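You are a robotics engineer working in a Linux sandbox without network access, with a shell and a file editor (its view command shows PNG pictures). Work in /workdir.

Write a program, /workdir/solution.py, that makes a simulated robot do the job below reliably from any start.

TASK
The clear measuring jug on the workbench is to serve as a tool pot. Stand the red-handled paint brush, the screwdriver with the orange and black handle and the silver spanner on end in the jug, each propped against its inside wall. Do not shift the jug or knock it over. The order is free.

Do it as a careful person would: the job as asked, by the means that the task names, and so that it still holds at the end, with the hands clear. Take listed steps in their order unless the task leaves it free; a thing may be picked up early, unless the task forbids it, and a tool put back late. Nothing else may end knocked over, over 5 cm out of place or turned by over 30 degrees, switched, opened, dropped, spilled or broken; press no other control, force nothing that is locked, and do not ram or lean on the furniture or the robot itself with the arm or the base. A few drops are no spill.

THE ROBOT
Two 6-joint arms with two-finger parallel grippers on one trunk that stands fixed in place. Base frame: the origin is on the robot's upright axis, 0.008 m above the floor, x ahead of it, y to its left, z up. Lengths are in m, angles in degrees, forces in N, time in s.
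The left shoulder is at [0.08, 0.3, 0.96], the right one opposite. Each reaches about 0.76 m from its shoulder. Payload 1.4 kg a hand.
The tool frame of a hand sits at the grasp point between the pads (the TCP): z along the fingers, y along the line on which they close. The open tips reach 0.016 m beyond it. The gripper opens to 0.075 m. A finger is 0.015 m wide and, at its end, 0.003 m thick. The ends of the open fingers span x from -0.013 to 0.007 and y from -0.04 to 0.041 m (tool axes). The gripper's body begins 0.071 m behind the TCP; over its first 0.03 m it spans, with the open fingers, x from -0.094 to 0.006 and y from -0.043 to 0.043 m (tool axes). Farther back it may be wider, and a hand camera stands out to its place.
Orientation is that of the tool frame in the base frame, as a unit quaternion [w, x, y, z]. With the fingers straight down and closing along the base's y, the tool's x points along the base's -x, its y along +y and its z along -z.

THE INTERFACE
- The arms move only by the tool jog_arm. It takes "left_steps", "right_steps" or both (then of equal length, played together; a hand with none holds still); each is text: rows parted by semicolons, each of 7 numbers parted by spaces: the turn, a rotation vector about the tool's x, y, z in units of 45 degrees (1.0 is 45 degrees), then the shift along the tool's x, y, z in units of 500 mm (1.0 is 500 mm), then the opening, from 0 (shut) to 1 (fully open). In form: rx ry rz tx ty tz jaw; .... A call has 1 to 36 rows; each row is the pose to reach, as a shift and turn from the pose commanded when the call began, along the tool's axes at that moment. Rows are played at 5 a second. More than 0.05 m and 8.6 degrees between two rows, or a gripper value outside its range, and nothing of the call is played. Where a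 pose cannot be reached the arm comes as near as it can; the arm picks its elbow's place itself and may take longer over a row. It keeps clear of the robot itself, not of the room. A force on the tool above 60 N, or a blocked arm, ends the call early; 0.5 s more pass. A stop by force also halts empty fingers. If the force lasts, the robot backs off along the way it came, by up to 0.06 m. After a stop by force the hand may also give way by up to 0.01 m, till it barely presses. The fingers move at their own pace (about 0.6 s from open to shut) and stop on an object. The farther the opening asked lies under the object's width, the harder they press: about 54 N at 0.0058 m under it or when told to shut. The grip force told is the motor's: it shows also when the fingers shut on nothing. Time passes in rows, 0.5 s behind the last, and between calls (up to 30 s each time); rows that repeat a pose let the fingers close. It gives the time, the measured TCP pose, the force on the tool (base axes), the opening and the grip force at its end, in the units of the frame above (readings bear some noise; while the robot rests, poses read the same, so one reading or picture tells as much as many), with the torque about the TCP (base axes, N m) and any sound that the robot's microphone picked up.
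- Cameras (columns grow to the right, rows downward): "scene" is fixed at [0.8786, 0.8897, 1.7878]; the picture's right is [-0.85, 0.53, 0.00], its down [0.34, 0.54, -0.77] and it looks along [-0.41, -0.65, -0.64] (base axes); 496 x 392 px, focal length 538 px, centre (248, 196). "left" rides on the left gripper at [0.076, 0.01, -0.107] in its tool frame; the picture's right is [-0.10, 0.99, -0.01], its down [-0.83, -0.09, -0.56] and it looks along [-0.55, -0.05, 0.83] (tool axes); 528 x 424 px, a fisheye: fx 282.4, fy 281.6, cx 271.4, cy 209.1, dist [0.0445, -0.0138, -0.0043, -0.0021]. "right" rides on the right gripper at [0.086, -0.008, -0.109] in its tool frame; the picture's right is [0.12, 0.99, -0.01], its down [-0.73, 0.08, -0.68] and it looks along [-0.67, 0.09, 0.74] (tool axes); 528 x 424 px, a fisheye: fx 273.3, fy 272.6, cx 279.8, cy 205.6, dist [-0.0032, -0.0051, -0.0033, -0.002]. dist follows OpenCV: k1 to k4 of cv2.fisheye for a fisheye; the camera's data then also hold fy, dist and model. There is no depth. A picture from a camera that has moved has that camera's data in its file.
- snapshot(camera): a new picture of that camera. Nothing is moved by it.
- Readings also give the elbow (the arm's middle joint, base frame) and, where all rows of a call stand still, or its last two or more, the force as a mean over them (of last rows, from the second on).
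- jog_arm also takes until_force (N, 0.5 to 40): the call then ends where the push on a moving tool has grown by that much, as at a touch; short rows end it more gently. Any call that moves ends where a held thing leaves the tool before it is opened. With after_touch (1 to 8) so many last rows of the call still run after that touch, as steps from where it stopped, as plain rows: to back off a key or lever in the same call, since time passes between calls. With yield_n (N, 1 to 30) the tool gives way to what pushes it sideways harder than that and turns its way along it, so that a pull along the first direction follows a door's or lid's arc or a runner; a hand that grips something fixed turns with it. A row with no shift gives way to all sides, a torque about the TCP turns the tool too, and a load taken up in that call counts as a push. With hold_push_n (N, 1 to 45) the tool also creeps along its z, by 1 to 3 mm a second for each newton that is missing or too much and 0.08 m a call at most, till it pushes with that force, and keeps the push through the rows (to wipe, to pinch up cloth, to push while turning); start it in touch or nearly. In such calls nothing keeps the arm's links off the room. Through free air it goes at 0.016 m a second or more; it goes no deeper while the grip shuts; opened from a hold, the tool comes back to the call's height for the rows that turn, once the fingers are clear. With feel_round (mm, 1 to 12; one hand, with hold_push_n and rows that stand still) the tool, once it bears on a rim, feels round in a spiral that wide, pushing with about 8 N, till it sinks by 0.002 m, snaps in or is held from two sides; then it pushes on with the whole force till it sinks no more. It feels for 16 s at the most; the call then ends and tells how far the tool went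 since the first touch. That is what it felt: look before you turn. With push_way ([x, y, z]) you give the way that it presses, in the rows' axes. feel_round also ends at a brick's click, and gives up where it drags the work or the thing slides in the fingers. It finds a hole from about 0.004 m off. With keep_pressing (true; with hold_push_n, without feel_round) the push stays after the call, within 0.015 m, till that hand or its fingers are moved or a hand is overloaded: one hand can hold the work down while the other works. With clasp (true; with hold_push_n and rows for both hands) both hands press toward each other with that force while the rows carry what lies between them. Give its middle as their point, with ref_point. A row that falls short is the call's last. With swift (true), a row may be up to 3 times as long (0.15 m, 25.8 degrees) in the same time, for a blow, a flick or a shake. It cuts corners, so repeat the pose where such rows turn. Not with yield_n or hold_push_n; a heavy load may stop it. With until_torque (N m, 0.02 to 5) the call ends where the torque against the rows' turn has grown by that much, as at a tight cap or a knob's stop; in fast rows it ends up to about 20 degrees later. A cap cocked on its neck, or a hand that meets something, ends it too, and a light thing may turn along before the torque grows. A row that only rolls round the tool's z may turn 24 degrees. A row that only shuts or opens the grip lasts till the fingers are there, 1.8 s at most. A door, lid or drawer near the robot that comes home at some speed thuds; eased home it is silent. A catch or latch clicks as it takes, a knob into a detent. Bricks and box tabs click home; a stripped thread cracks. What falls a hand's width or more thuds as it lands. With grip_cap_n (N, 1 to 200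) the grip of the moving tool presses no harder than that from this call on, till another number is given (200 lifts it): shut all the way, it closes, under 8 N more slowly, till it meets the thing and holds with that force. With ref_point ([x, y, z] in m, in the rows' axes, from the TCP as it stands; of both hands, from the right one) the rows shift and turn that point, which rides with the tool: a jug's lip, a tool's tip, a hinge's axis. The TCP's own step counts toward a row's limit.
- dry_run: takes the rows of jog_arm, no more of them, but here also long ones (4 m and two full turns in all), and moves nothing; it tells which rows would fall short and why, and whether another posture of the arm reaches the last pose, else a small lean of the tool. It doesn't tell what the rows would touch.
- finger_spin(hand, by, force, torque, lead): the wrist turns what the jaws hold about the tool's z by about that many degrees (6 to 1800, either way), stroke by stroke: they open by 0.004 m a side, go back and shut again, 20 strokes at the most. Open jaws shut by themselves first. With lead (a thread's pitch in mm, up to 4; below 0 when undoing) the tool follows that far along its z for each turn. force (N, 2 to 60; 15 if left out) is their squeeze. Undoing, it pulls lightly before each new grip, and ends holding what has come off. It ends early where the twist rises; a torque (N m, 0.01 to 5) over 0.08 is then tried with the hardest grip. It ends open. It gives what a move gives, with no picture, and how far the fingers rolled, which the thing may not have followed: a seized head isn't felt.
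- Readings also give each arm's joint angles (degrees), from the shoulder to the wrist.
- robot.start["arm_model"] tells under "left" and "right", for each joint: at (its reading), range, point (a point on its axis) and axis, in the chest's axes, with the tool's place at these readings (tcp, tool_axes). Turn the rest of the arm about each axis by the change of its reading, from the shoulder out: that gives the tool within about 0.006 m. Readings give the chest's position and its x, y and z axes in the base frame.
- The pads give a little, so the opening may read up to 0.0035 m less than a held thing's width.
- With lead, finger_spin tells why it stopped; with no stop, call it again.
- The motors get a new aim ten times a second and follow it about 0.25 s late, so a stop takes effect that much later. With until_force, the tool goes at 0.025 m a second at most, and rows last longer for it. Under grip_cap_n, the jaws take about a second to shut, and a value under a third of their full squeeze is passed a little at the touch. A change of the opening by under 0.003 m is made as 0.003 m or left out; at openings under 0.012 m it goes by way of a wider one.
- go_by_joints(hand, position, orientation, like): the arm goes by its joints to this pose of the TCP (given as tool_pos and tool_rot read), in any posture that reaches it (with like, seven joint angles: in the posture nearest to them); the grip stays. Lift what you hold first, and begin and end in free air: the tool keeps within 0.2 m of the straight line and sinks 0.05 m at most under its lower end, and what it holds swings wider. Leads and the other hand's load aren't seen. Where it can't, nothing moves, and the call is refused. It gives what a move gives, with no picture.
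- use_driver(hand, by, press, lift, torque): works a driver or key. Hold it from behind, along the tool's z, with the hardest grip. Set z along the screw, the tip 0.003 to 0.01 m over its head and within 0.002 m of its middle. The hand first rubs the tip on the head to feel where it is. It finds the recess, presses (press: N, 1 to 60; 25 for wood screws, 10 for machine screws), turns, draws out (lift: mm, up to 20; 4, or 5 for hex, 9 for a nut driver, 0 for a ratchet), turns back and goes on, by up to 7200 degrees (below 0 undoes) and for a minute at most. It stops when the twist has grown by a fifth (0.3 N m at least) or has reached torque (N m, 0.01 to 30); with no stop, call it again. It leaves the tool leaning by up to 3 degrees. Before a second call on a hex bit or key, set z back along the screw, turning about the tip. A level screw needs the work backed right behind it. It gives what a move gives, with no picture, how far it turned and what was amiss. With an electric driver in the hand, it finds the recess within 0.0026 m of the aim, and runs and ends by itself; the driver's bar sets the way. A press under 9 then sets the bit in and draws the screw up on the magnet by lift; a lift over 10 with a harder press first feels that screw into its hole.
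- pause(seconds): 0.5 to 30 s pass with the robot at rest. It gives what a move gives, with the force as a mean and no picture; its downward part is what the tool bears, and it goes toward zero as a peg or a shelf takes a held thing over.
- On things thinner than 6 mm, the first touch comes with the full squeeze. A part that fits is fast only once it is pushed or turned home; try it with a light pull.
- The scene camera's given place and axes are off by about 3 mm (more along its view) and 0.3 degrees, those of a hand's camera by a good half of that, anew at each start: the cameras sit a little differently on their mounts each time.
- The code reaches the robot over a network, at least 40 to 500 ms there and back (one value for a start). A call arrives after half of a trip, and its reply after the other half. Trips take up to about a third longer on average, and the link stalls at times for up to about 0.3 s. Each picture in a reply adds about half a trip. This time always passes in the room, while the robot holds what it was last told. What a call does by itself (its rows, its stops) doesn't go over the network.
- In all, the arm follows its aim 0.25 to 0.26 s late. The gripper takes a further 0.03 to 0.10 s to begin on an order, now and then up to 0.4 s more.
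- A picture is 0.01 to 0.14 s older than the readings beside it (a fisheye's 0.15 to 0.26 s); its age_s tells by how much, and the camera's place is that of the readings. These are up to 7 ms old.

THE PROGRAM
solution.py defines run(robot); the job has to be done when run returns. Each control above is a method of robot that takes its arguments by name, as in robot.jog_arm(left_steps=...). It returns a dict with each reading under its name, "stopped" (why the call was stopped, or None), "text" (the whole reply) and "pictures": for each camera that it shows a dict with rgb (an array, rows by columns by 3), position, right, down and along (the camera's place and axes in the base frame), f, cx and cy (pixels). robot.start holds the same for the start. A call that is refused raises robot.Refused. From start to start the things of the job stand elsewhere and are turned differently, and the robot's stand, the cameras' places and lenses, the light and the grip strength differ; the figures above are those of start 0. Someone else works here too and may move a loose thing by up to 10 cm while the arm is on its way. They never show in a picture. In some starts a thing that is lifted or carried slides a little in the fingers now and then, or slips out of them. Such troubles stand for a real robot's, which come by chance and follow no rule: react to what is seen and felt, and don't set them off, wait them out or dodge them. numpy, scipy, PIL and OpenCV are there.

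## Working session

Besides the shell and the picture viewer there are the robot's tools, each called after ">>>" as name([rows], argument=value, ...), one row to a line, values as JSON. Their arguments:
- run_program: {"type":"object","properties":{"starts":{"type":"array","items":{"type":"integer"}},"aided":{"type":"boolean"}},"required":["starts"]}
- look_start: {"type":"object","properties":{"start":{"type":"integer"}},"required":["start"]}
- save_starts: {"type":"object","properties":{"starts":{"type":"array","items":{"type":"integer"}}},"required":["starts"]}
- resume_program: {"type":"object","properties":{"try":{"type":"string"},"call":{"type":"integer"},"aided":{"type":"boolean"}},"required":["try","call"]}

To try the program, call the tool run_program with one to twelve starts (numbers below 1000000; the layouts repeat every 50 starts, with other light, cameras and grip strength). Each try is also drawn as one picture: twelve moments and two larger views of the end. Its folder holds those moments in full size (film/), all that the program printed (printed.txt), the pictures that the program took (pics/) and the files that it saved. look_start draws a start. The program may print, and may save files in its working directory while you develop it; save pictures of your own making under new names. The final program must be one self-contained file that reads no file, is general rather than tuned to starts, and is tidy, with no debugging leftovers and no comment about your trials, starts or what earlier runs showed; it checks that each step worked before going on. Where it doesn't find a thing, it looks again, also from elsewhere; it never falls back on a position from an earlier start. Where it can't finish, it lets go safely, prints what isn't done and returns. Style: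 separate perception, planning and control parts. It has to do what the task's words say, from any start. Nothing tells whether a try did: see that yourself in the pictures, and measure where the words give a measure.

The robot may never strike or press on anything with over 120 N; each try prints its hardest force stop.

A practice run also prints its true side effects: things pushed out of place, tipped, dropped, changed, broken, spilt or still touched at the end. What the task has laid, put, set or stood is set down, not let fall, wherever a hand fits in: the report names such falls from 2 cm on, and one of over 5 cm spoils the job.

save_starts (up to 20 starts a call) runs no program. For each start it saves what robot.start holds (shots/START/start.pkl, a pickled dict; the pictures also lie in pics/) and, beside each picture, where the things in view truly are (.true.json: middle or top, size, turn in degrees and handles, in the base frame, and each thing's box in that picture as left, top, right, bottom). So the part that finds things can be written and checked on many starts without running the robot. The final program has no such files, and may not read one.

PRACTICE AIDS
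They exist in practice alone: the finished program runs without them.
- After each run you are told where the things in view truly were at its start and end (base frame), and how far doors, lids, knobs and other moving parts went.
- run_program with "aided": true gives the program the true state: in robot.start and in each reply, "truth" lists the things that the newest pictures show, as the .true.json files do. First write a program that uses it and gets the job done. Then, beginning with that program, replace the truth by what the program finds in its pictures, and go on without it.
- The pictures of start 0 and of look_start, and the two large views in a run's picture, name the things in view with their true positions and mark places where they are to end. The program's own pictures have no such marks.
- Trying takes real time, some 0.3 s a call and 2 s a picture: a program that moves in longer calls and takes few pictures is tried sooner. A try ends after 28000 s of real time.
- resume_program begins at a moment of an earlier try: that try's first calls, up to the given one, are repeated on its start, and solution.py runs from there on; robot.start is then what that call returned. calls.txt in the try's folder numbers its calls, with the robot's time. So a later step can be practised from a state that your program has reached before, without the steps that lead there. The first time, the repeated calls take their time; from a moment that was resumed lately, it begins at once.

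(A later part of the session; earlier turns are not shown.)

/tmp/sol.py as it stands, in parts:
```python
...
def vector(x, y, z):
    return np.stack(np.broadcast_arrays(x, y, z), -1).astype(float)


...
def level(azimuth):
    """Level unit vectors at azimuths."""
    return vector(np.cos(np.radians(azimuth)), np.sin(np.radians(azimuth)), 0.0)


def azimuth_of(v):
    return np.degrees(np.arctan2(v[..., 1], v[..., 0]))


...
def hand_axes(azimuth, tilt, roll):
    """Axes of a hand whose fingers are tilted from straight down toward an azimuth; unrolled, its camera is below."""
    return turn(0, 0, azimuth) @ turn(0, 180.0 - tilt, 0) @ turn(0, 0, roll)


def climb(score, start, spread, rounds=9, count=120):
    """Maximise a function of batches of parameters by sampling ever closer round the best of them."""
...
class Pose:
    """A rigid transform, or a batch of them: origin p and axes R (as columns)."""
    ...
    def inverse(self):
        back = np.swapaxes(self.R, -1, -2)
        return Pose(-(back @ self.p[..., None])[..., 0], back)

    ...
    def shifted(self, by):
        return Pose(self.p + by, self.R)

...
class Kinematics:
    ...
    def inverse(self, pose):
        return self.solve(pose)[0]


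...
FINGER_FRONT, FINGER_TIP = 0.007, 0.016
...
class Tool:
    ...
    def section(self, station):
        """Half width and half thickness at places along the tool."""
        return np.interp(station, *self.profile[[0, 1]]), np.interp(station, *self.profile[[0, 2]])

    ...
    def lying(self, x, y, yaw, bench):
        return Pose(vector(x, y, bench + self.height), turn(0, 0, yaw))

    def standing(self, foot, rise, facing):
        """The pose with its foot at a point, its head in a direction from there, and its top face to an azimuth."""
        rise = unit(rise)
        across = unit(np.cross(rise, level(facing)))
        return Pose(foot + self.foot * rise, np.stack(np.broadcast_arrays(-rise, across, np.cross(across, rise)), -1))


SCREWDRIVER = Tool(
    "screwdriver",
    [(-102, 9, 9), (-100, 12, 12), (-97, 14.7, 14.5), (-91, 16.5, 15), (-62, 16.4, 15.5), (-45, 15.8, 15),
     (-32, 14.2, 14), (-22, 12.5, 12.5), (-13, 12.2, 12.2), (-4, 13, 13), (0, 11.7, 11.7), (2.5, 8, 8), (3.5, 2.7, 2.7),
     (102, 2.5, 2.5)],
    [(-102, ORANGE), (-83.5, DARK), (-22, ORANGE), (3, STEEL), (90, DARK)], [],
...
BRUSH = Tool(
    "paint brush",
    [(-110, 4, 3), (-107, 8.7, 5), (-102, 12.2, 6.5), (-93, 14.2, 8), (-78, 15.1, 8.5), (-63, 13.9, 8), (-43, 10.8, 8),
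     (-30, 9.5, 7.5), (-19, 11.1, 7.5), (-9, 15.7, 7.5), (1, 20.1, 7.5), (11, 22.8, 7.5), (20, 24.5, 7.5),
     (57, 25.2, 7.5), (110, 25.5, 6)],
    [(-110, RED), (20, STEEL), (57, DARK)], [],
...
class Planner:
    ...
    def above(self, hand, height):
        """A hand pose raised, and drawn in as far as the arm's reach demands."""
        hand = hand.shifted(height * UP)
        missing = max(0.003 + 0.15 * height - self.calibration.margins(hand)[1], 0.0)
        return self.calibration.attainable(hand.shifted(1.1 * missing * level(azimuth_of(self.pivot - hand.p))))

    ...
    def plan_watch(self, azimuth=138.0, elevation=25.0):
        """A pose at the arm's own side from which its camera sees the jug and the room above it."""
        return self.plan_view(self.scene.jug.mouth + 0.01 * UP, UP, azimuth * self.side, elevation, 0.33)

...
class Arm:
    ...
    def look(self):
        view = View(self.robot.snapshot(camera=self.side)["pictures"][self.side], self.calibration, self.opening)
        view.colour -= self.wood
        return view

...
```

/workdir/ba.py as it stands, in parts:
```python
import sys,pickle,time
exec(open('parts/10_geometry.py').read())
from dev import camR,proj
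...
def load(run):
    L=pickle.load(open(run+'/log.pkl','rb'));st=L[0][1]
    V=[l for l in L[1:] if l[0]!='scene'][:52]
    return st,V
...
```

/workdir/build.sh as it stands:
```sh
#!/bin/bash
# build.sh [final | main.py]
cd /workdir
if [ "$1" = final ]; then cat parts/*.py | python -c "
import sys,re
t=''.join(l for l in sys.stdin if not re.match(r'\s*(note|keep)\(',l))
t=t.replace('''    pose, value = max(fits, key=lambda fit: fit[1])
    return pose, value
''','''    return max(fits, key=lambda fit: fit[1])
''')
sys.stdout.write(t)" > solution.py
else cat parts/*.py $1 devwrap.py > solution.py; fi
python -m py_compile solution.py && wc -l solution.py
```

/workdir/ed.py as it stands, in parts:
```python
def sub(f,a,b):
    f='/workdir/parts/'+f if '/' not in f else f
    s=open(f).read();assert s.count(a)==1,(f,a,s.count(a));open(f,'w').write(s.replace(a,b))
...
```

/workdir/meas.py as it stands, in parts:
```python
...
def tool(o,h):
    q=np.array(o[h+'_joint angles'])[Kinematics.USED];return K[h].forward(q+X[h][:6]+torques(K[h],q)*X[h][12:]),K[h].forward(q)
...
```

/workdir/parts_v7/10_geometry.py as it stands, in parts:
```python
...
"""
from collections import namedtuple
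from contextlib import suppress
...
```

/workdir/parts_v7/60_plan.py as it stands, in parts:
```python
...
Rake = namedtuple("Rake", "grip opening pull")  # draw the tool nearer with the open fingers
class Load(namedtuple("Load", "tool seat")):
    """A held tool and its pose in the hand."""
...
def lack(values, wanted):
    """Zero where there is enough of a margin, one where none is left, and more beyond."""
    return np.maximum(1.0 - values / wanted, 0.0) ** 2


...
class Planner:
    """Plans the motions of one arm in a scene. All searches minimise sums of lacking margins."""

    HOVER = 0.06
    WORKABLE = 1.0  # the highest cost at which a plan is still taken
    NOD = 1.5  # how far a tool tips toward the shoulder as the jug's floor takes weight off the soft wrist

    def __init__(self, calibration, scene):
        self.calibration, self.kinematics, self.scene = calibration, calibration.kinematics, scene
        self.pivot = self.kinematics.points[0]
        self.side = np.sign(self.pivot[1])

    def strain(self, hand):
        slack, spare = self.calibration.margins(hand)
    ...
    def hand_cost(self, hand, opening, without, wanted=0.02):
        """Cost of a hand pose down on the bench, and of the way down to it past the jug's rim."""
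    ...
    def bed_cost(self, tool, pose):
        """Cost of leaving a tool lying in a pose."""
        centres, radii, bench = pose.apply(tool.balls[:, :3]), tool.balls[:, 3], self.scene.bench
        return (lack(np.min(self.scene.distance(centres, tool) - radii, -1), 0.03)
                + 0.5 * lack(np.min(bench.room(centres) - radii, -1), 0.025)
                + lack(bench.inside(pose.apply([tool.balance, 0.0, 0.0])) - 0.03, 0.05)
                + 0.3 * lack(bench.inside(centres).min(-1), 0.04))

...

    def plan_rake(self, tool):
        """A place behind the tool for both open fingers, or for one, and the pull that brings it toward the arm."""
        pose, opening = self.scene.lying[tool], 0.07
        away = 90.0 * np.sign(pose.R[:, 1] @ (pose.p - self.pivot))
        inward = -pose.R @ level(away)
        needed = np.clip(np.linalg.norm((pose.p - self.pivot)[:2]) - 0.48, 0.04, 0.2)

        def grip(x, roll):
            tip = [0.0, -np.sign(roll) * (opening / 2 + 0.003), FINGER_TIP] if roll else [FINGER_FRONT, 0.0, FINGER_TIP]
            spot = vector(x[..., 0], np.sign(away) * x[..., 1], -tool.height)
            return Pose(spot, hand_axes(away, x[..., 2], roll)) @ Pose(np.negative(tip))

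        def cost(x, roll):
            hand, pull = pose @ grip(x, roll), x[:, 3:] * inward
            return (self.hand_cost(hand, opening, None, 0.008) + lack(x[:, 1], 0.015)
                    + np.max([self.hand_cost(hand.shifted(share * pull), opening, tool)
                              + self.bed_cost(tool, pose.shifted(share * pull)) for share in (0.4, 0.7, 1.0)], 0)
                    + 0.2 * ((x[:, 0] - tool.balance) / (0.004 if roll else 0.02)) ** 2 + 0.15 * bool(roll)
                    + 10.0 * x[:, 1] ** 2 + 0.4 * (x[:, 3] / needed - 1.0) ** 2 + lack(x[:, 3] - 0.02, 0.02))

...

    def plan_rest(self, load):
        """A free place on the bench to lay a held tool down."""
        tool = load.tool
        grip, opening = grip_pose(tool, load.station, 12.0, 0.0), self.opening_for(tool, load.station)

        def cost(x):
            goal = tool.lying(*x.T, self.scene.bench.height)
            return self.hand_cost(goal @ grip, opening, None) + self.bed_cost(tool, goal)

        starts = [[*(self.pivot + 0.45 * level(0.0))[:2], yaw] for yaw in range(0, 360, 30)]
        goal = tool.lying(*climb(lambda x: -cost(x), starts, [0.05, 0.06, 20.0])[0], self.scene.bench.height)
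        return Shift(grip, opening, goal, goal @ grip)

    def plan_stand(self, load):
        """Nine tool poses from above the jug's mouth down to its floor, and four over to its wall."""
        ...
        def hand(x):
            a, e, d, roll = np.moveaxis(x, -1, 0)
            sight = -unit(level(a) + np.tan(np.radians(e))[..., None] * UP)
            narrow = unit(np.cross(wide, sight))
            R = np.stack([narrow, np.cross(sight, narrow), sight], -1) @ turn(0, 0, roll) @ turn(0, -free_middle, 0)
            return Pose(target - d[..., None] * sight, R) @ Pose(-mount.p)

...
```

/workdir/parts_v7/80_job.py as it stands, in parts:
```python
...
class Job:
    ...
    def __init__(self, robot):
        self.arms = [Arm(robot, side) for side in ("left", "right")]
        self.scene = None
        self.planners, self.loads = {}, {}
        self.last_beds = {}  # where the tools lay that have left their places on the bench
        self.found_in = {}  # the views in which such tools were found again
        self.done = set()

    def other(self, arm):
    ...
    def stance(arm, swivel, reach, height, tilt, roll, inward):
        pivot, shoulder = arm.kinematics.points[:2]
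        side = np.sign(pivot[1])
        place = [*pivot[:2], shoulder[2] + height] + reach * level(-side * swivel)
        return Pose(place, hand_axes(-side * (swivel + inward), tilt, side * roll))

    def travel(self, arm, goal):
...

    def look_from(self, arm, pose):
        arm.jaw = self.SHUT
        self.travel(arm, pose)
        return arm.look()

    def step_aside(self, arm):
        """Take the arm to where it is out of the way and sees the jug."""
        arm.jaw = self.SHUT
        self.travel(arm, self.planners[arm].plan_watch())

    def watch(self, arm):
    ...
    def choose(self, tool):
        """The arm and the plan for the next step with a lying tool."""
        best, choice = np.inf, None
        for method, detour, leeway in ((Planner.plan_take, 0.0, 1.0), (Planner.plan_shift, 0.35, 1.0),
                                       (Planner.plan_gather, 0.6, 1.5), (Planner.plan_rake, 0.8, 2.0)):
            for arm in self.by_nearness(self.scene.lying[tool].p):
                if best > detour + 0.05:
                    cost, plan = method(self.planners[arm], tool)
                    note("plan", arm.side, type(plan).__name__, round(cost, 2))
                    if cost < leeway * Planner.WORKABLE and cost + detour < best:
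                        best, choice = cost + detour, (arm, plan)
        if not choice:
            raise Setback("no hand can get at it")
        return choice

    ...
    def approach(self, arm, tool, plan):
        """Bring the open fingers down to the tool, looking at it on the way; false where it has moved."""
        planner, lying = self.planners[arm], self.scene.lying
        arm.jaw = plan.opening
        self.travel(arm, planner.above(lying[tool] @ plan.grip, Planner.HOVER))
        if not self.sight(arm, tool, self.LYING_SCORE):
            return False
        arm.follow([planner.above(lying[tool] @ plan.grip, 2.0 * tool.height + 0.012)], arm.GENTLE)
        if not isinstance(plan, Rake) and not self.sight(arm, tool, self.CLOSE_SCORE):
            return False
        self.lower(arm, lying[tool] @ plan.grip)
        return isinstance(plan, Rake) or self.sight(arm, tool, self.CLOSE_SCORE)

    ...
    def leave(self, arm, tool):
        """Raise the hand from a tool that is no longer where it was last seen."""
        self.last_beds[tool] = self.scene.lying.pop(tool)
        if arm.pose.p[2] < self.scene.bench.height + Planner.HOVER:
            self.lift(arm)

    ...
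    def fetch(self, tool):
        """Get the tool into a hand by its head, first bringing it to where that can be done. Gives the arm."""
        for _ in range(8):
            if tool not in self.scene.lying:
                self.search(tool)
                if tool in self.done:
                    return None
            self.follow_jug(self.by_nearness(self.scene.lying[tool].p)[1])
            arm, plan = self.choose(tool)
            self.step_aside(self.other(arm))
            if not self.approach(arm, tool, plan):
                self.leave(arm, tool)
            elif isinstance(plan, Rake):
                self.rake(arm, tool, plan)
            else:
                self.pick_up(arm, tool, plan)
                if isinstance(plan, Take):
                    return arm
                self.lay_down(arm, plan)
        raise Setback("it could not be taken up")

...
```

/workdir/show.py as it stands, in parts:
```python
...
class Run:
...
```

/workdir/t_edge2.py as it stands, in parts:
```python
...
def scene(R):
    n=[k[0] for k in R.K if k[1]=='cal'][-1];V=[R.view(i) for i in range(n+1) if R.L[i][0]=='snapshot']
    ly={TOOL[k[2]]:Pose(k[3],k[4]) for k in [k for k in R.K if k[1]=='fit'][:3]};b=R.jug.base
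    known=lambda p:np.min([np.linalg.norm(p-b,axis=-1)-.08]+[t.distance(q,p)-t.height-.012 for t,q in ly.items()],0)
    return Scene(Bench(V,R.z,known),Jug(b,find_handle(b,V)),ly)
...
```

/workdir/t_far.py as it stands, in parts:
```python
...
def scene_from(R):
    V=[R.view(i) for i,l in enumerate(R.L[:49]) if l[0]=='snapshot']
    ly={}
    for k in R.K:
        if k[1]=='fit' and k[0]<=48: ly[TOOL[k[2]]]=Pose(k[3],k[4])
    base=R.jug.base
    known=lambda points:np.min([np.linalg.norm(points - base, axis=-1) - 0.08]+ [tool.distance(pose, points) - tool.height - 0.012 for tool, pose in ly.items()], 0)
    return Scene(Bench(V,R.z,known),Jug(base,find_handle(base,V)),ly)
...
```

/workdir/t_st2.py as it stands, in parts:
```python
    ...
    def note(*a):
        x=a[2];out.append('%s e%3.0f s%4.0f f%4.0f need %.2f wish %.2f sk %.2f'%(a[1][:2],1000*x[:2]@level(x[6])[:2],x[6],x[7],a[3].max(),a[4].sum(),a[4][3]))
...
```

```bash
cd /workdir && python - <<'E'
from ed import *
sub('60_plan.py','''    def plan_rake(self, tool):
        """A place behind the tool for both open fingers, or for one, and the pull that brings it toward the arm."""
        pose, opening = self.scene.lying[tool], 0.07
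        away = 90.0 * np.sign(pose.R[:, 1] @ (pose.p - self.pivot))
''','''    def pull_cost(self, tool, hand, pull):
        """Cost of drawing a tool over the bench."""
        pose = self.scene.lying[tool]
        return np.max([self.hand_cost(hand.shifted(share * pull), self.SPLAY, tool)
                       + self.bed_cost(tool, pose.shifted(share * pull)) for share in (0.4, 0.7, 1.0)], 0)

    def plan_rake(self, tool):
        """A place behind the tool for both open fingers, or for one, and the pull that brings it toward the arm."""
        pose, opening = self.scene.lying[tool], self.SPLAY
        away = 90.0 * np.sign(pose.R[:, 1] @ (pose.p - self.pivot))
''')
sub('60_plan.py','''            hand, pull = pose @ grip(x, roll), x[:, 3:] * inward
            return (self.hand_cost(hand, opening, None, 0.008) + lack(x[:, 1], 0.015)
                    + np.max([self.hand_cost(hand.shifted(share * pull), opening, tool)
                              + self.bed_cost(tool, pose.shifted(share * pull)) for share in (0.4, 0.7, 1.0)], 0)
''','''            hand = pose @ grip(x, roll)
            return (self.hand_cost(hand, opening, None, 0.008) + lack(x[:, 1], 0.015)
                    + self.pull_cost(tool, hand, x[:, 3:] * inward)
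''')
sub('60_plan.py','''    def plan_rest(self, load):''','''    def plan_drag(self, tool):
        """For a tool too far out to reach behind: one finger laid flat over its far edge, and the pull from there."""
        pose = self.scene.lying[tool]
        away = np.sign(pose.R[:, 1] @ (pose.p - self.pivot))

        def unpack(x, roll):
            station, tilt, slant, veer, length = np.moveaxis(x, -1, 0)
            width, thick = tool.section(station)
            edge = Pose(vector(station, away * (width - thick / 2), thick), hand_axes(90.0 * away + slant, tilt, roll))
            finger = Pose([0.0, -np.sign(roll) * (self.SPLAY / 2 + 0.003), FINGER_TIP - 0.015])
            return Rake(edge @ finger.inverse(), self.SPLAY, -length[..., None] * level(90.0 * away + veer) @ pose.R.T)

        def cost(x, roll):
            grip, opening, pull = unpack(x, roll)
            return (self.hand_cost(pose @ grip, opening, tool, 0.008) + self.pull_cost(tool, pose @ grip, pull)
                    + 0.1 * np.sum(((x - [tool.balance, 45.0, 0.0, 0.0, 0.1]) / [0.01, 20.0, 30.0, 25.0, 0.03]) ** 2, 1))

        plans = []
        for roll in (-90.0, 90.0):
            x, value = climb(lambda x: -cost(x, roll), [tool.balance, 60.0, 0.0, 0.0, 0.1], [0.01, 8.0, 15.0, 15.0, 0.02])
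            plans.append((-value, unpack(x, roll)))
            note("drag", roll, x.round(3), round(value, 2))
        return min(plans, key=lambda plan: plan[0])

    def plan_rest(self, load):''')
sub('60_plan.py','''    HOVER = 0.06
''','''    HOVER = 0.06
    SPLAY = 0.07  # the opening for raking
''')
sub('80_job.py','''(Planner.plan_rake, 0.8, 2.0)):''','''(Planner.plan_rake, 0.8, 2.0),
                                       (Planner.plan_drag, 1.5, 2.0)):''')
E
./build.sh; cat > t_far3.py <<'E'
from t_far import *
import collections
R=Run('runs/030_start46');sc=scene_from(R);tool=BRUSH;del sc.lying[SCREWDRIVER]
k=[k for k in R.K if k[1]=='fit' and k[2]=='screwdriver' and k[0]<=102][-1];sc.standing[SCREWDRIVER]=Pose(k[3],k[4])
sol.note=print
A=collections.namedtuple('A','side')
job=Job.__new__(Job);job.arms=[A(h) for h in HANDS];job.scene=sc;job.planners={a:Planner(R.C[a.side],sc) for a in job.arms}
for k in range(6):
    arm,pl=job.choose(tool);print('==>',arm.side,type(pl).__name__)
    if isinstance(pl,Take): break
    sc.lying[tool]=pl.goal if isinstance(pl,Shift) else sc.lying[tool].shifted(pl.pull*(1-.014/np.linalg.norm(pl.pull)))
    print(sc.lying[tool].p,azimuth_of(sc.lying[tool].R[:,0]))
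del sc.lying[tool]
print(job.planners[arm].plan_stand(Load(tool,pl.grip.inverse()))[0])
E
python t_far3.py
```

```text
1792 solution.py
plan left Take 30.13
plan right Take 165.33
plan left Shift 14.86
plan right Shift 20.37
plan left Shift 14.23
plan right Shift 19.6
rake 0.0 [ 0.004  0.002 55.261  0.205] -13.59 0.0
rake -90.0 [ 0.01   0.039 60.952  0.207] -5.09 0.0
rake 90.0 [ 0.01   0.014 69.419  0.205] -8.21 0.0
plan left Rake 5.09
rake 0.0 [ 0.019  0.006 59.164  0.205] -16.02 0.0
rake -90.0 [ 0.015  0.011 75.028  0.205] -7.85 0.0
rake 90.0 [ 0.012  0.021 60.485  0.145] -5.67 0.0
plan right Rake 5.67
drag -90.0 [ 0.01  61.79   2.315 15.393  0.087] -0.14
drag 90.0 [  0.011  61.391 -33.094  25.846   0.098] -0.3
plan left Rake 0.14
drag -90.0 [ 0.011 64.693 32.64  19.381  0.096] -0.34
drag 90.0 [ 0.012 63.93   7.911 19.939  0.099] -0.2
plan right Rake 0.2
==> left Rake
[0.626 0.    0.868] -89.91024791154007
plan left Take 11.81
plan right Take 65.44
plan left Shift 4.3
plan right Shift 2.51
plan left Shift 4.3
plan right Shift 2.5
rake 0.0 [-0.008  0.044 51.564  0.125] -4.45 0.006
rake -90.0 [ 0.008  0.061 52.054  0.108] -1.17 0.016
rake 90.0 [ 0.009  0.04  60.469  0.099] -4.2 0.0
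plan left Rake 1.17
rake 0.0 [ 0.021  0.043 50.716  0.1  ] -3.71 0.004
rake -90.0 [ 0.011  0.049 59.194  0.102] -3.22 0.0
rake 90.0 [ 0.01   0.064 51.13   0.125] -1.05 0.018000000000000002
plan right Rake 1.05
drag -90.0 [ 0.01  46.824 -9.03  24.765  0.1  ] -0.14
drag 90.0 [ 0.012 62.736  1.136 24.38   0.105] -0.24
plan left Rake 0.14
drag -90.0 [ 0.01  52.54   8.468 25.105  0.102] -0.16
drag 90.0 [ 0.01  46.395  5.008 25.09   0.102] -0.14
plan right Rake 0.14
==> right Rake
[ 0.547 -0.037  0.868] -89.91024791154007
plan right Take 10.31
plan left Take 4.29
plan right Shift 0.1
plan left Shift 1.23
==> right Shift
[ 0.546 -0.154  0.868] -62.534577798542195
plan right Take 0.0
==> right Take
stand paint brush [  -0.009   -0.007   -0.029   -0.011   -0.109   -0.307 -136.441 -158.046] [0.   0.18 0.02 0.   0.   0.   0.   0.  ] [0.17 0.11 0.04 0.   0.03 0.16 0.   0.08]
0.18211876993375362
```

>>> run_program(starts=[46,96,146], aided=true)

```text
start 46: the program ran to its end; ended at 332 s after 211 calls; force stops 0; side effects: none; picture: runs/032_start46/film.png
truly, at the start (base frame, m): paint brush middle [0.698, 0.016, 0.872], turned -90.0 degrees; measuring jug middle [0.588, 0.204, 0.937], turned -99.0 degrees; cross screwdriver middle [0.54, -0.129, 0.879], turned 93.0 degrees; spanner middle [0.59, 0.386, 0.868], turned -171.0 degrees; pine block middle [0.749, -0.214, 0.886], turned -119.0 degrees; thick screw middle [0.746, 0.477, 0.867], turned -20.0 degrees; thick screw middle [0.777, 0.419, 0.867], turned 27.0 degrees; sanding block middle [0.816, 0.221, 0.879], turned -2.0 degrees; thick screw middle [0.732, 0.562, 0.867], turned -71.0 degrees
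truly, at the end (base frame, m): paint brush middle [0.698, 0.016, 0.872], turned -90.0 degrees; measuring jug middle [0.588, 0.204, 0.937], turned -99.0 degrees; cross screwdriver middle [0.589, 0.209, 0.954], turned 93.0 degrees; spanner middle [0.556, 0.237, 0.953], turned -43.0 degrees; steel plate middle [0.819, -0.03, 0.868], turned -97.0 degrees; sanding block middle [0.816, 0.221, 0.879], turned -2.0 degrees; thick screw middle [0.746, 0.477, 0.867], turned -20.0 degrees; thick screw middle [0.777, 0.419, 0.867], turned 27.0 degrees; pine block middle [0.749, -0.214, 0.886], turned -119.0 degrees; bench charger plug middle [0.866, 0.128, 0.871], turned -94.0 degrees
truly, parts that move: driver chuck turns from 0 (shut) to 360 (open) degrees: 0 at the start, 0 to 0 on the way, 0 at the end; driver trigger slides from 0 (shut) to 7 (open) mm: -0 at the start, -0 to -0 on the way, -0 at the end; right workbench drawer slides from 0 (shut) to 515 (open) mm: 0 at the start, 0 to 0 on the way, 0 at the end; driver pack gauge button slides from 0 (shut) to 2 (open) mm: -0 at the start, -0 to -0 on the way, -0 at the end; bench grinder switch turns from -7 (shut) to 7 (open) degrees: -7 at the start, -7 to -7 on the way, -7 at the end; bench grinder wheels turns from 0 (shut) to 180 (open) degrees: 0 at the start, 0 to 0 on the way, 0 at the end; middle workbench drawer slides from 0 (shut) to 515 (open) mm: 0 at the start, 0 to 0 on the way, 0 at the end; right started screw slides from 0 (shut) to 22 (open) mm: 0 at the start, 0 to 0 on the way, 0 at the end
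paint brush: the left arm was stopped (out of reach)
paint brush: the left arm was stopped (out of reach)
paint brush: the left arm was stopped (out of reach)
paint brush: the left arm was stopped (out of reach)
paint brush: the left arm was stopped (out of reach)
paint brush: the left arm was stopped (out of reach)
paint brush: the left arm was stopped (out of reach)
paint brush: the left arm was stopped (out of reach)
paint brush: the left arm was stopped (out of reach)
Not standing in the jug: paint brush

start 96: the program ran to its end; ended at 397 s after 245 calls; force stops 0; side effects: none; picture: runs/032_start96/film.png
truly, at the start (base frame, m): paint brush middle [0.698, 0.016, 0.872], turned -90.0 degrees; measuring jug middle [0.588, 0.204, 0.937], turned -99.0 degrees; cross screwdriver middle [0.54, -0.129, 0.879], turned 93.0 degrees; spanner middle [0.59, 0.386, 0.868], turned -171.0 degrees; pine block middle [0.749, -0.214, 0.886], turned -119.0 degrees; thick screw middle [0.746, 0.477, 0.867], turned -20.0 degrees; thick screw middle [0.777, 0.419, 0.867], turned 27.0 degrees; sanding block middle [0.816, 0.221, 0.879], turned -2.0 degrees; thick screw middle [0.732, 0.562, 0.867], turned -71.0 degrees
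truly, at the end (base frame, m): paint brush middle [0.698, 0.016, 0.872], turned -90.0 degrees; measuring jug middle [0.588, 0.205, 0.937], turned -99.0 degrees; cross screwdriver middle [0.591, 0.209, 0.954], turned 86.0 degrees; spanner middle [0.561, 0.244, 0.953], turned -57.0 degrees; thick screw middle [0.746, 0.477, 0.867], turned -20.0 degrees; driver chuck middle [0.837, 0.46, 1.054], turned to 0.0 degrees (shut 0.0, open 360.0); thick screw middle [0.777, 0.419, 0.867], turned 27.0 degrees; thick screw middle [0.732, 0.562, 0.867], turned -71.0 degrees; steel plate middle [0.819, -0.03, 0.868], turned -97.0 degrees; sanding block middle [0.816, 0.221, 0.879], turned -2.0 degrees; bench battery charger middle [0.858, 0.335, 0.889], turned -84.0 degrees; pine block middle [0.749, -0.214, 0.886], turned -119.0 degrees; bench charger plug middle [0.866, 0.132, 0.871], turned -96.0 degrees; driver trigger middle [0.904, 0.472, 1.01], slid to -0.0 (shut 0.0, open 0.007)
truly, parts that move: driver chuck turns from 0 (shut) to 360 (open) degrees: 0 at the start, 0 to 0 on the way, 0 at the end; driver trigger slides from 0 (shut) to 7 (open) mm: -0 at the start, -0 to -0 on the way, -0 at the end; right workbench drawer slides from 0 (shut) to 515 (open) mm: 0 at the start, 0 to 0 on the way, 0 at the end; bench grinder switch turns from -7 (shut) to 7 (open) degrees: -7 at the start, -7 to -7 on the way, -7 at the end; bench grinder wheels turns from 0 (shut) to 180 (open) degrees: 0 at the start, 0 to 0 on the way, 0 at the end; middle workbench drawer slides from 0 (shut) to 515 (open) mm: 0 at the start, 0 to 0 on the way, 0 at the end; right started screw slides from 0 (shut) to 22 (open) mm: 0 at the start, 0 to 0 on the way, 0 at the end; middle started screw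 slides from 0 (shut) to 22 (open) mm: 0 at the start, 0 to 0 on the way, 0 at the end
paint brush: the left arm was stopped (out of reach)
paint brush: the left arm was stopped (out of reach)
paint brush: the left arm was stopped (out of reach)
spanner: the left arm was stopped (stopped in row 9 (left hand): the held thing left the tool; the commanded pose is now the measured one)
spanner: the left arm was stopped (stopped in row 7 (left hand): the held thing left the tool; the commanded pose is now the measured one)
paint brush: the left arm was stopped (out of reach)
paint brush: the left arm was stopped (out of reach)
paint brush: the left arm was stopped (out of reach)
paint brush: the left arm was stopped (out of reach)
paint brush: the left arm was stopped (out of reach)
paint brush: the left arm was stopped (out of reach)
Not standing in the jug: paint brush

start 146: the program ran to its end; ended at 364 s after 206 calls; force stops 0; side effects: none; picture: runs/032_start146/film.png
truly, at the start (base frame, m): paint brush middle [0.698, 0.016, 0.872], turned -90.0 degrees; measuring jug middle [0.588, 0.204, 0.937], turned -99.0 degrees; cross screwdriver middle [0.54, -0.129, 0.879], turned 93.0 degrees; spanner middle [0.59, 0.386, 0.868], turned -171.0 degrees; pine block middle [0.749, -0.214, 0.886], turned -119.0 degrees; thick screw middle [0.746, 0.477, 0.867], turned -20.0 degrees; thick screw middle [0.777, 0.419, 0.867], turned 27.0 degrees; sanding block middle [0.816, 0.221, 0.879], turned -2.0 degrees; thick screw middle [0.732, 0.562, 0.867], turned -71.0 degrees
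truly, at the end (base frame, m): paint brush middle [0.698, 0.016, 0.872], turned -90.0 degrees; measuring jug middle [0.588, 0.205, 0.937], turned -99.0 degrees; cross screwdriver middle [0.588, 0.211, 0.955], turned 78.0 degrees; spanner middle [0.559, 0.243, 0.953], turned -55.0 degrees; steel plate middle [0.819, -0.03, 0.868], turned -97.0 degrees; sanding block middle [0.816, 0.221, 0.879], turned -2.0 degrees; pine block middle [0.749, -0.214, 0.886], turned -119.0 degrees; thick screw middle [0.746, 0.477, 0.867], turned -20.0 degrees; thick screw middle [0.777, 0.419, 0.867], turned 27.0 degrees; bench charger plug middle [0.866, 0.13, 0.871], turned -95.0 degrees
truly, parts that move: driver chuck turns from 0 (shut) to 360 (open) degrees: 0 at the start, 0 to 0 on the way, 0 at the end; driver trigger slides from 0 (shut) to 7 (open) mm: -0 at the start, -0 to -0 on the way, -0 at the end; right workbench drawer slides from 0 (shut) to 515 (open) mm: 0 at the start, 0 to 0 on the way, 0 at the end; driver pack gauge button slides from 0 (shut) to 2 (open) mm: -0 at the start, -0 to -0 on the way, -0 at the end; bench grinder switch turns from -7 (shut) to 7 (open) degrees: -7 at the start, -7 to -7 on the way, -7 at the end; bench grinder wheels turns from 0 (shut) to 180 (open) degrees: 0 at the start, 0 to 0 on the way, 0 at the end; middle workbench drawer slides from 0 (shut) to 515 (open) mm: 0 at the start, 0 to 0 on the way, 0 at the end; right started screw slides from 0 (shut) to 22 (open) mm: 0 at the start, 0 to 0 on the way, 0 at the end
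paint brush: the left arm was stopped (out of reach)
paint brush: the left arm was stopped (out of reach)
paint brush: the left arm was stopped (out of reach)
paint brush: the left arm was stopped (out of reach)
paint brush: the left arm was stopped (out of reach)
paint brush: the left arm was stopped (out of reach)
paint brush: the left arm was stopped (out of reach)
paint brush: the left arm was stopped (out of reach)
paint brush: the left arm was stopped (out of reach)
Not standing in the jug: paint brush
```

```bash
cd /workdir && grep -n -B8 -m2 SETBACK runs/032_start46/notes.txt | cut -c1-600; python - <<'E'
import pickle
L=pickle.load(open('/workdir/runs/032_start46/log.pkl','rb'))
n=0
for i,(a,kw,o) in enumerate(L):
    if any('out of reach' in k for k in o):
        print(i,o['text'][:1500]);n+=1
        if n>1:break
print(L[0][2]['arm_model']['left']['range'])
E
```

```text
110-[97] drag -90.0 [ 0.01  61.09   1.624 16.209  0.087] -0.14
111-[97] drag 90.0 [  0.012  61.083 -33.746  24.169   0.094] -0.29
112-[97] plan left Rake 0.14
113-[97] drag -90.0 [ 0.012 64.603 31.774 18.455  0.093] -0.33
114-[97] drag 90.0 [ 0.012 63.818  6.904 19.973  0.1  ] -0.2
115-[97] plan right Rake 0.2
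116-[97] route [-2. -2. -7. -4. -1. -3.  4.  1.  4.  3. -4.  3.] (array([0.0313]), array([0.0114]))
117-[98] left 29 [0.7247 0.0569 1.0276] lag [ -3.2 -40.8 -56.6] F [-15.6, 6.6, -3.8] w 0.07  row 27 (row 27: the arm would meet the other arm; short by 0.027 m and 5.0 degrees)
118:[99] SETBACK paint brush the left arm was stopped (out of reach)
--
135-[100] drag -90.0 [ 0.01  61.09   1.624 16.209  0.087] -0.14
136-[100] drag 90.0 [  0.012  61.083 -33.746  24.169   0.094] -0.29
137-[100] plan left Rake 0.14
138-[100] drag -90.0 [ 0.012 64.603 31.774 18.455  0.093] -0.33
139-[100] drag 90.0 [ 0.012 63.818  6.904 19.973  0.1  ] -0.2
140-[100] plan right Rake 0.2
141-[100] route [-3. -6. -7. -4. -3. -1.  0. -0. -1. -0. -0.  2.] (array([0.0327]), array([0.025]))
142-[101] left 9 [0.7333 0.0432 1.0682] lag [-10.9 -27.9 -97.6] F [-8.7, 4.0, -2.6] w 0.07  row 6 (row 6: the arm would meet the other arm; short by 0.012 m and 1.0 degrees)
143:[102] SETBACK paint brush the left arm was stopped (out of reach)
98 time: 153.7
left_tool_pos: [0.7258, 0.0606, 1.0359]
left_tool_rot: [0.425, -0.561, 0.617, -0.353]
left_ft_force: [-15.6, 6.6, -3.8]
left_moment: [-0.04, -0.06, -0.07]
left_grip_width: 0.07
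left_grip_force: 0.0
left_joint angles: [21.5, 53.9, 0.0, 44.9, 16.0, 112.1, 91.8]
left_elbow: [0.2771, 0.2141, 1.115]
left hand out of reach, approached as far as the arm can: row 27 (row 27: the arm would meet the other arm; short by 0.027 m and 5.0 degrees)
right_tool_pos: [0.4919, 0.0647, 1.1095]
right_tool_rot: [0.122, 0.248, 0.8, 0.532]
right_ft_force: [4.1, 2.4, 1.3]
right_moment: [0.0, -0.08, -0.06]
right_grip_width: 0.0031
right_grip_force: 0.0
right_joint angles: [28.1, 24.0, 0.0, 78.2, 15.2, 61.3, 80.3]
right_elbow: [0.172, -0.24, 1.2011]
left joints allow a turn about the tool's z of: [30.0, 0.0]
chest position: [-0.0002, 0.0001, 0.9599]
chest axes: [[1.0, 0.0, 0.0], [0.0, 1.0, 0.0], [0.0, 0.0, 1.0]]
101 time: 160.7
left_tool_pos: [0.7335, 0.0477, 1.0769]
left_tool_rot: [-0.406, 0.595, -0.55, 0.422]
left_ft_force: [-8.7, 4.0, -2.6]
left_moment: [0.03, -0.04, -0.02]
left_grip_width: 0.07
left_grip_force: 0.1
left_joint angles: [22.3, 55.3, 0.0, 39.0, 15.4, 112.2, 101.1]
left_elbow: [0.2791, 0.21, 1.11]
left hand out of reach, approached as far as the arm can: row 6 (row 6: the arm would meet the other arm; short by 0.012 m and 1.0 degrees)
right_tool_pos: [0.4919, 0.0647, 1.1095]
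right_tool_rot: [0.122, 0.248, 0.8, 0.532]
right_ft_force: [5.2, 3.2, 1.3]
right_moment: [-0.03, -0.07, -0.04]
right_grip_width: 0.0031
right_grip_force: 0.0
right_joint angles: [28.1, 24.0, 0.0, 78.2, 15.2, 61.3, 80.3]
right_elbow: [0.172, -0.24, 1.2011]
left joints allow a turn about the tool's z of: [20.0, 0.0]
chest position: [-0.0002, 0.0001, 0.9599]
chest axes: [[1.0, 0.0, 0.0], [0.0, 1.0, 0.0], [0.0, 0.0, 1.0]]
[[-148.0, 173.0], [-88.0, 118.0], [0.0, 0.0], [2.0, 175.0], [-88.0, 88.0], [2.0, 178.0], [-118.0, 118.0]]
```

```bash
cd /workdir && python - <<'E'
from ed import *
sub('10_geometry.py','from collections import namedtuple','from collections import Counter, namedtuple')
sub('80_job.py','''    def look_from(self, arm, pose):
        arm.jaw = self.SHUT
        self.travel(arm, pose)
        return arm.look()

    def step_aside(self, arm):
        """Take the arm to where it is out of the way and sees the jug."""
        arm.jaw = self.SHUT
        self.travel(arm, self.planners[arm].plan_watch())
''','''    def visit(self, arm, goal, jaw=SHUT):
        """Take an empty hand to a pose; where the other hand is in its way, that one goes home first."""
        other = self.other(arm)
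        if other not in self.loads and self.planners[arm].side * (goal.p[1] - other.pose.p[1]) < 0.2:
            self.travel(other, self.stance(other, *self.HOME))
        arm.jaw = jaw
        self.travel(arm, goal)

    def look_from(self, arm, pose):
        self.visit(arm, pose)
        return arm.look()

    def step_aside(self, arm):
        """Take the arm to where it is out of the way and sees the jug."""
        self.visit(arm, self.planners[arm].plan_watch())
''')
sub('80_job.py','''        arm.jaw = plan.opening
        self.travel(arm, planner.above(lying[tool] @ plan.grip, Planner.HOVER))
''','''        self.visit(arm, planner.above(lying[tool] @ plan.grip, Planner.HOVER), plan.opening)
''')
sub('80_job.py','''        self.done = set()
''','''        self.balks = Counter()  # how often an approach to a tool, by an arm and a kind of plan, has been cut short
        self.done = set()
''')
sub('80_job.py','''                    if cost < leeway * Planner.WORKABLE and cost + detour < best:
                        best, choice = cost + detour, (arm, plan)
''','''                    total = cost + detour + 0.4 * self.balks[tool, arm, type(plan)]
                    if cost < leeway * Planner.WORKABLE and total < best:
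                        best, choice = total, (arm, plan)
''')
sub('80_job.py','''            if not self.approach(arm, tool, plan):
                self.leave(arm, tool)
''','''            try:
                arrived = self.approach(arm, tool, plan)
            except Setback:
                self.balks[tool, arm, type(plan)] += 1
                raise
            if not arrived:
                self.leave(arm, tool)
''')
E
./build.sh
# gap between the two hands at the watch poses in earlier runs
python - <<'E'
import glob,re,numpy as np
g=[]
for f in sorted(glob.glob('/workdir/runs/02*/notes.txt')):
    last={}
    for l in open(f):
        m=re.match(r'\[\d+\] (left|right) \d+ \[([^\]]*)\]',l)
        if m: last[m[1]]=np.array(m[2].split(),float)
    g.append(round(last['left'][1]-last['right'][1],2))
print(sorted(map(float,g)))
E
```

```text
1804 solution.py
[0.23, 0.24, 0.24, 0.24, 0.24, 0.24, 0.24, 0.24, 0.24, 0.24, 0.24, 0.24, 0.24, 0.24, 0.24, 0.24, 0.24, 0.24, 0.24, 0.25, 0.25, 0.25, 0.25, 0.25, 0.25, 0.25, 0.25, 0.25, 0.25, 0.25, 0.25, 0.25, 0.25, 0.25, 0.25, 0.25, 0.25, 0.25, 0.26, 0.26, 0.26, 0.6, 0.6]
```

>>> run_program(starts=[46,96,146], aided=true)

```text
start 46: the program ran to its end; ended at 479 s after 345 calls; force stops 0; side effects: none; picture: runs/033_start46/film.png
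truly, at the start (base frame, m): paint brush middle [0.698, 0.016, 0.872], turned -90.0 degrees; measuring jug middle [0.588, 0.204, 0.937], turned -99.0 degrees; cross screwdriver middle [0.54, -0.129, 0.879], turned 93.0 degrees; spanner middle [0.59, 0.386, 0.868], turned -171.0 degrees; pine block middle [0.749, -0.214, 0.886], turned -119.0 degrees; thick screw middle [0.746, 0.477, 0.867], turned -20.0 degrees; thick screw middle [0.777, 0.419, 0.867], turned 27.0 degrees; sanding block middle [0.816, 0.221, 0.879], turned -2.0 degrees; thick screw middle [0.732, 0.562, 0.867], turned -71.0 degrees
truly, at the end (base frame, m): paint brush middle [0.559, 0.203, 0.972], turned 24.0 degrees; measuring jug middle [0.588, 0.204, 0.937], turned -99.0 degrees; cross screwdriver middle [0.59, 0.208, 0.954], turned 91.0 degrees; spanner middle [0.562, 0.252, 0.954], turned -51.0 degrees; steel plate middle [0.819, -0.03, 0.868], turned -97.0 degrees; sanding block middle [0.816, 0.221, 0.879], turned -2.0 degrees; thick screw middle [0.746, 0.477, 0.867], turned -20.0 degrees; thick screw middle [0.777, 0.419, 0.867], turned 27.0 degrees; pine block middle [0.749, -0.214, 0.886], turned -119.0 degrees; bench charger plug middle [0.866, 0.128, 0.871], turned -94.0 degrees
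truly, parts that move: driver chuck turns from 0 (shut) to 360 (open) degrees: 0 at the start, 0 to 0 on the way, 0 at the end; driver trigger slides from 0 (shut) to 7 (open) mm: -0 at the start, -0 to -0 on the way, -0 at the end; right workbench drawer slides from 0 (shut) to 515 (open) mm: 0 at the start, 0 to 0 on the way, 0 at the end; driver pack gauge button slides from 0 (shut) to 2 (open) mm: -0 at the start, -0 to -0 on the way, -0 at the end; bench grinder switch turns from -7 (shut) to 7 (open) degrees: -7 at the start, -7 to -7 on the way, -7 at the end; bench grinder wheels turns from 0 (shut) to 180 (open) degrees: 0 at the start, 0 to 0 on the way, 0 at the end; middle workbench drawer slides from 0 (shut) to 515 (open) mm: 0 at the start, 0 to 0 on the way, 0 at the end; right started screw slides from 0 (shut) to 22 (open) mm: 0 at the start, 0 to 0 on the way, 0 at the end
All three tools stand in the jug

start 96: the program ran to its end; ended at 612 s after 394 calls; force stops 0; side effects: none; picture: runs/033_start96/film.png
truly, at the start (base frame, m): paint brush middle [0.698, 0.016, 0.872], turned -90.0 degrees; measuring jug middle [0.588, 0.204, 0.937], turned -99.0 degrees; cross screwdriver middle [0.54, -0.129, 0.879], turned 93.0 degrees; spanner middle [0.59, 0.386, 0.868], turned -171.0 degrees; pine block middle [0.749, -0.214, 0.886], turned -119.0 degrees; thick screw middle [0.746, 0.477, 0.867], turned -20.0 degrees; thick screw middle [0.777, 0.419, 0.867], turned 27.0 degrees; sanding block middle [0.816, 0.221, 0.879], turned -2.0 degrees; thick screw middle [0.732, 0.562, 0.867], turned -71.0 degrees
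truly, at the end (base frame, m): paint brush middle [0.564, 0.207, 0.968], turned 23.0 degrees; measuring jug middle [0.588, 0.204, 0.937], turned -99.0 degrees; cross screwdriver middle [0.594, 0.208, 0.954], turned 84.0 degrees; spanner middle [0.558, 0.245, 0.954], turned -53.0 degrees; thick screw middle [0.746, 0.477, 0.867], turned -20.0 degrees; driver chuck middle [0.837, 0.46, 1.054], turned to 0.0 degrees (shut 0.0, open 360.0); thick screw middle [0.777, 0.419, 0.867], turned 27.0 degrees; thick screw middle [0.732, 0.562, 0.867], turned -71.0 degrees; steel plate middle [0.819, -0.03, 0.868], turned -97.0 degrees; sanding block middle [0.816, 0.221, 0.879], turned -2.0 degrees; pine block middle [0.749, -0.214, 0.886], turned -119.0 degrees; bench charger plug middle [0.866, 0.132, 0.871], turned -96.0 degrees; bench battery charger middle [0.858, 0.335, 0.889], turned -84.0 degrees; driver trigger middle [0.904, 0.472, 1.01], slid to -0.0 (shut 0.0, open 0.007)
truly, parts that move: driver chuck turns from 0 (shut) to 360 (open) degrees: 0 at the start, 0 to 0 on the way, 0 at the end; driver trigger slides from 0 (shut) to 7 (open) mm: -0 at the start, -0 to -0 on the way, -0 at the end; right workbench drawer slides from 0 (shut) to 515 (open) mm: 0 at the start, 0 to 0 on the way, 0 at the end; bench grinder switch turns from -7 (shut) to 7 (open) degrees: -7 at the start, -7 to -7 on the way, -7 at the end; bench grinder wheels turns from 0 (shut) to 180 (open) degrees: 0 at the start, 0 to 0 on the way, 0 at the end; middle workbench drawer slides from 0 (shut) to 515 (open) mm: 0 at the start, 0 to 0 on the way, 0 at the end; right started screw slides from 0 (shut) to 22 (open) mm: 0 at the start, 0 to 0 on the way, 0 at the end; middle started screw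 slides from 0 (shut) to 22 (open) mm: 0 at the start, 0 to 0 on the way, 0 at the end
paint brush: the right arm was stopped (stopped in row 6 (right hand): the held thing left the tool; the commanded pose is now the measured one)
spanner: the left arm was stopped (stopped in row 11 (left hand): the held thing left the tool; the commanded pose is now the measured one)
spanner: the left arm was stopped (stopped in row 10 (left hand): the held thing left the tool; the commanded pose is now the measured one)
All three tools stand in the jug

start 146: the program ran to its end; ended at 487 s after 299 calls; force stops 0; side effects: none; picture: runs/033_start146/film.png
truly, at the start (base frame, m): paint brush middle [0.698, 0.016, 0.872], turned -90.0 degrees; measuring jug middle [0.588, 0.204, 0.937], turned -99.0 degrees; cross screwdriver middle [0.54, -0.129, 0.879], turned 93.0 degrees; spanner middle [0.59, 0.386, 0.868], turned -171.0 degrees; pine block middle [0.749, -0.214, 0.886], turned -119.0 degrees; thick screw middle [0.746, 0.477, 0.867], turned -20.0 degrees; thick screw middle [0.777, 0.419, 0.867], turned 27.0 degrees; sanding block middle [0.816, 0.221, 0.879], turned -2.0 degrees; thick screw middle [0.732, 0.562, 0.867], turned -71.0 degrees
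truly, at the end (base frame, m): paint brush middle [0.554, 0.202, 0.975], turned 30.0 degrees; measuring jug middle [0.588, 0.206, 0.937], turned -98.0 degrees; cross screwdriver middle [0.585, 0.21, 0.954], turned 97.0 degrees; spanner middle [0.621, 0.233, 0.951], turned -166.0 degrees; steel plate middle [0.819, -0.03, 0.868], turned -97.0 degrees; sanding block middle [0.816, 0.221, 0.879], turned -2.0 degrees; pine block middle [0.749, -0.214, 0.886], turned -119.0 degrees; thick screw middle [0.746, 0.477, 0.867], turned -20.0 degrees; bench charger plug middle [0.866, 0.13, 0.871], turned -95.0 degrees; thick screw middle [0.777, 0.419, 0.867], turned 27.0 degrees
truly, parts that move: driver chuck turns from 0 (shut) to 360 (open) degrees: 0 at the start, 0 to 0 on the way, 0 at the end; driver trigger slides from 0 (shut) to 7 (open) mm: -0 at the start, -0 to -0 on the way, -0 at the end; right workbench drawer slides from 0 (shut) to 515 (open) mm: 0 at the start, 0 to 0 on the way, 0 at the end; driver pack gauge button slides from 0 (shut) to 2 (open) mm: -0 at the start, -0 to -0 on the way, -0 at the end; bench grinder switch turns from -7 (shut) to 7 (open) degrees: -7 at the start, -7 to -7 on the way, -7 at the end; bench grinder wheels turns from 0 (shut) to 180 (open) degrees: 0 at the start, 0 to 0 on the way, 0 at the end; middle workbench drawer slides from 0 (shut) to 515 (open) mm: 0 at the start, 0 to 0 on the way, 0 at the end; right started screw slides from 0 (shut) to 22 (open) mm: 0 at the start, 0 to 0 on the way, 0 at the end
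All three tools stand in the jug
```

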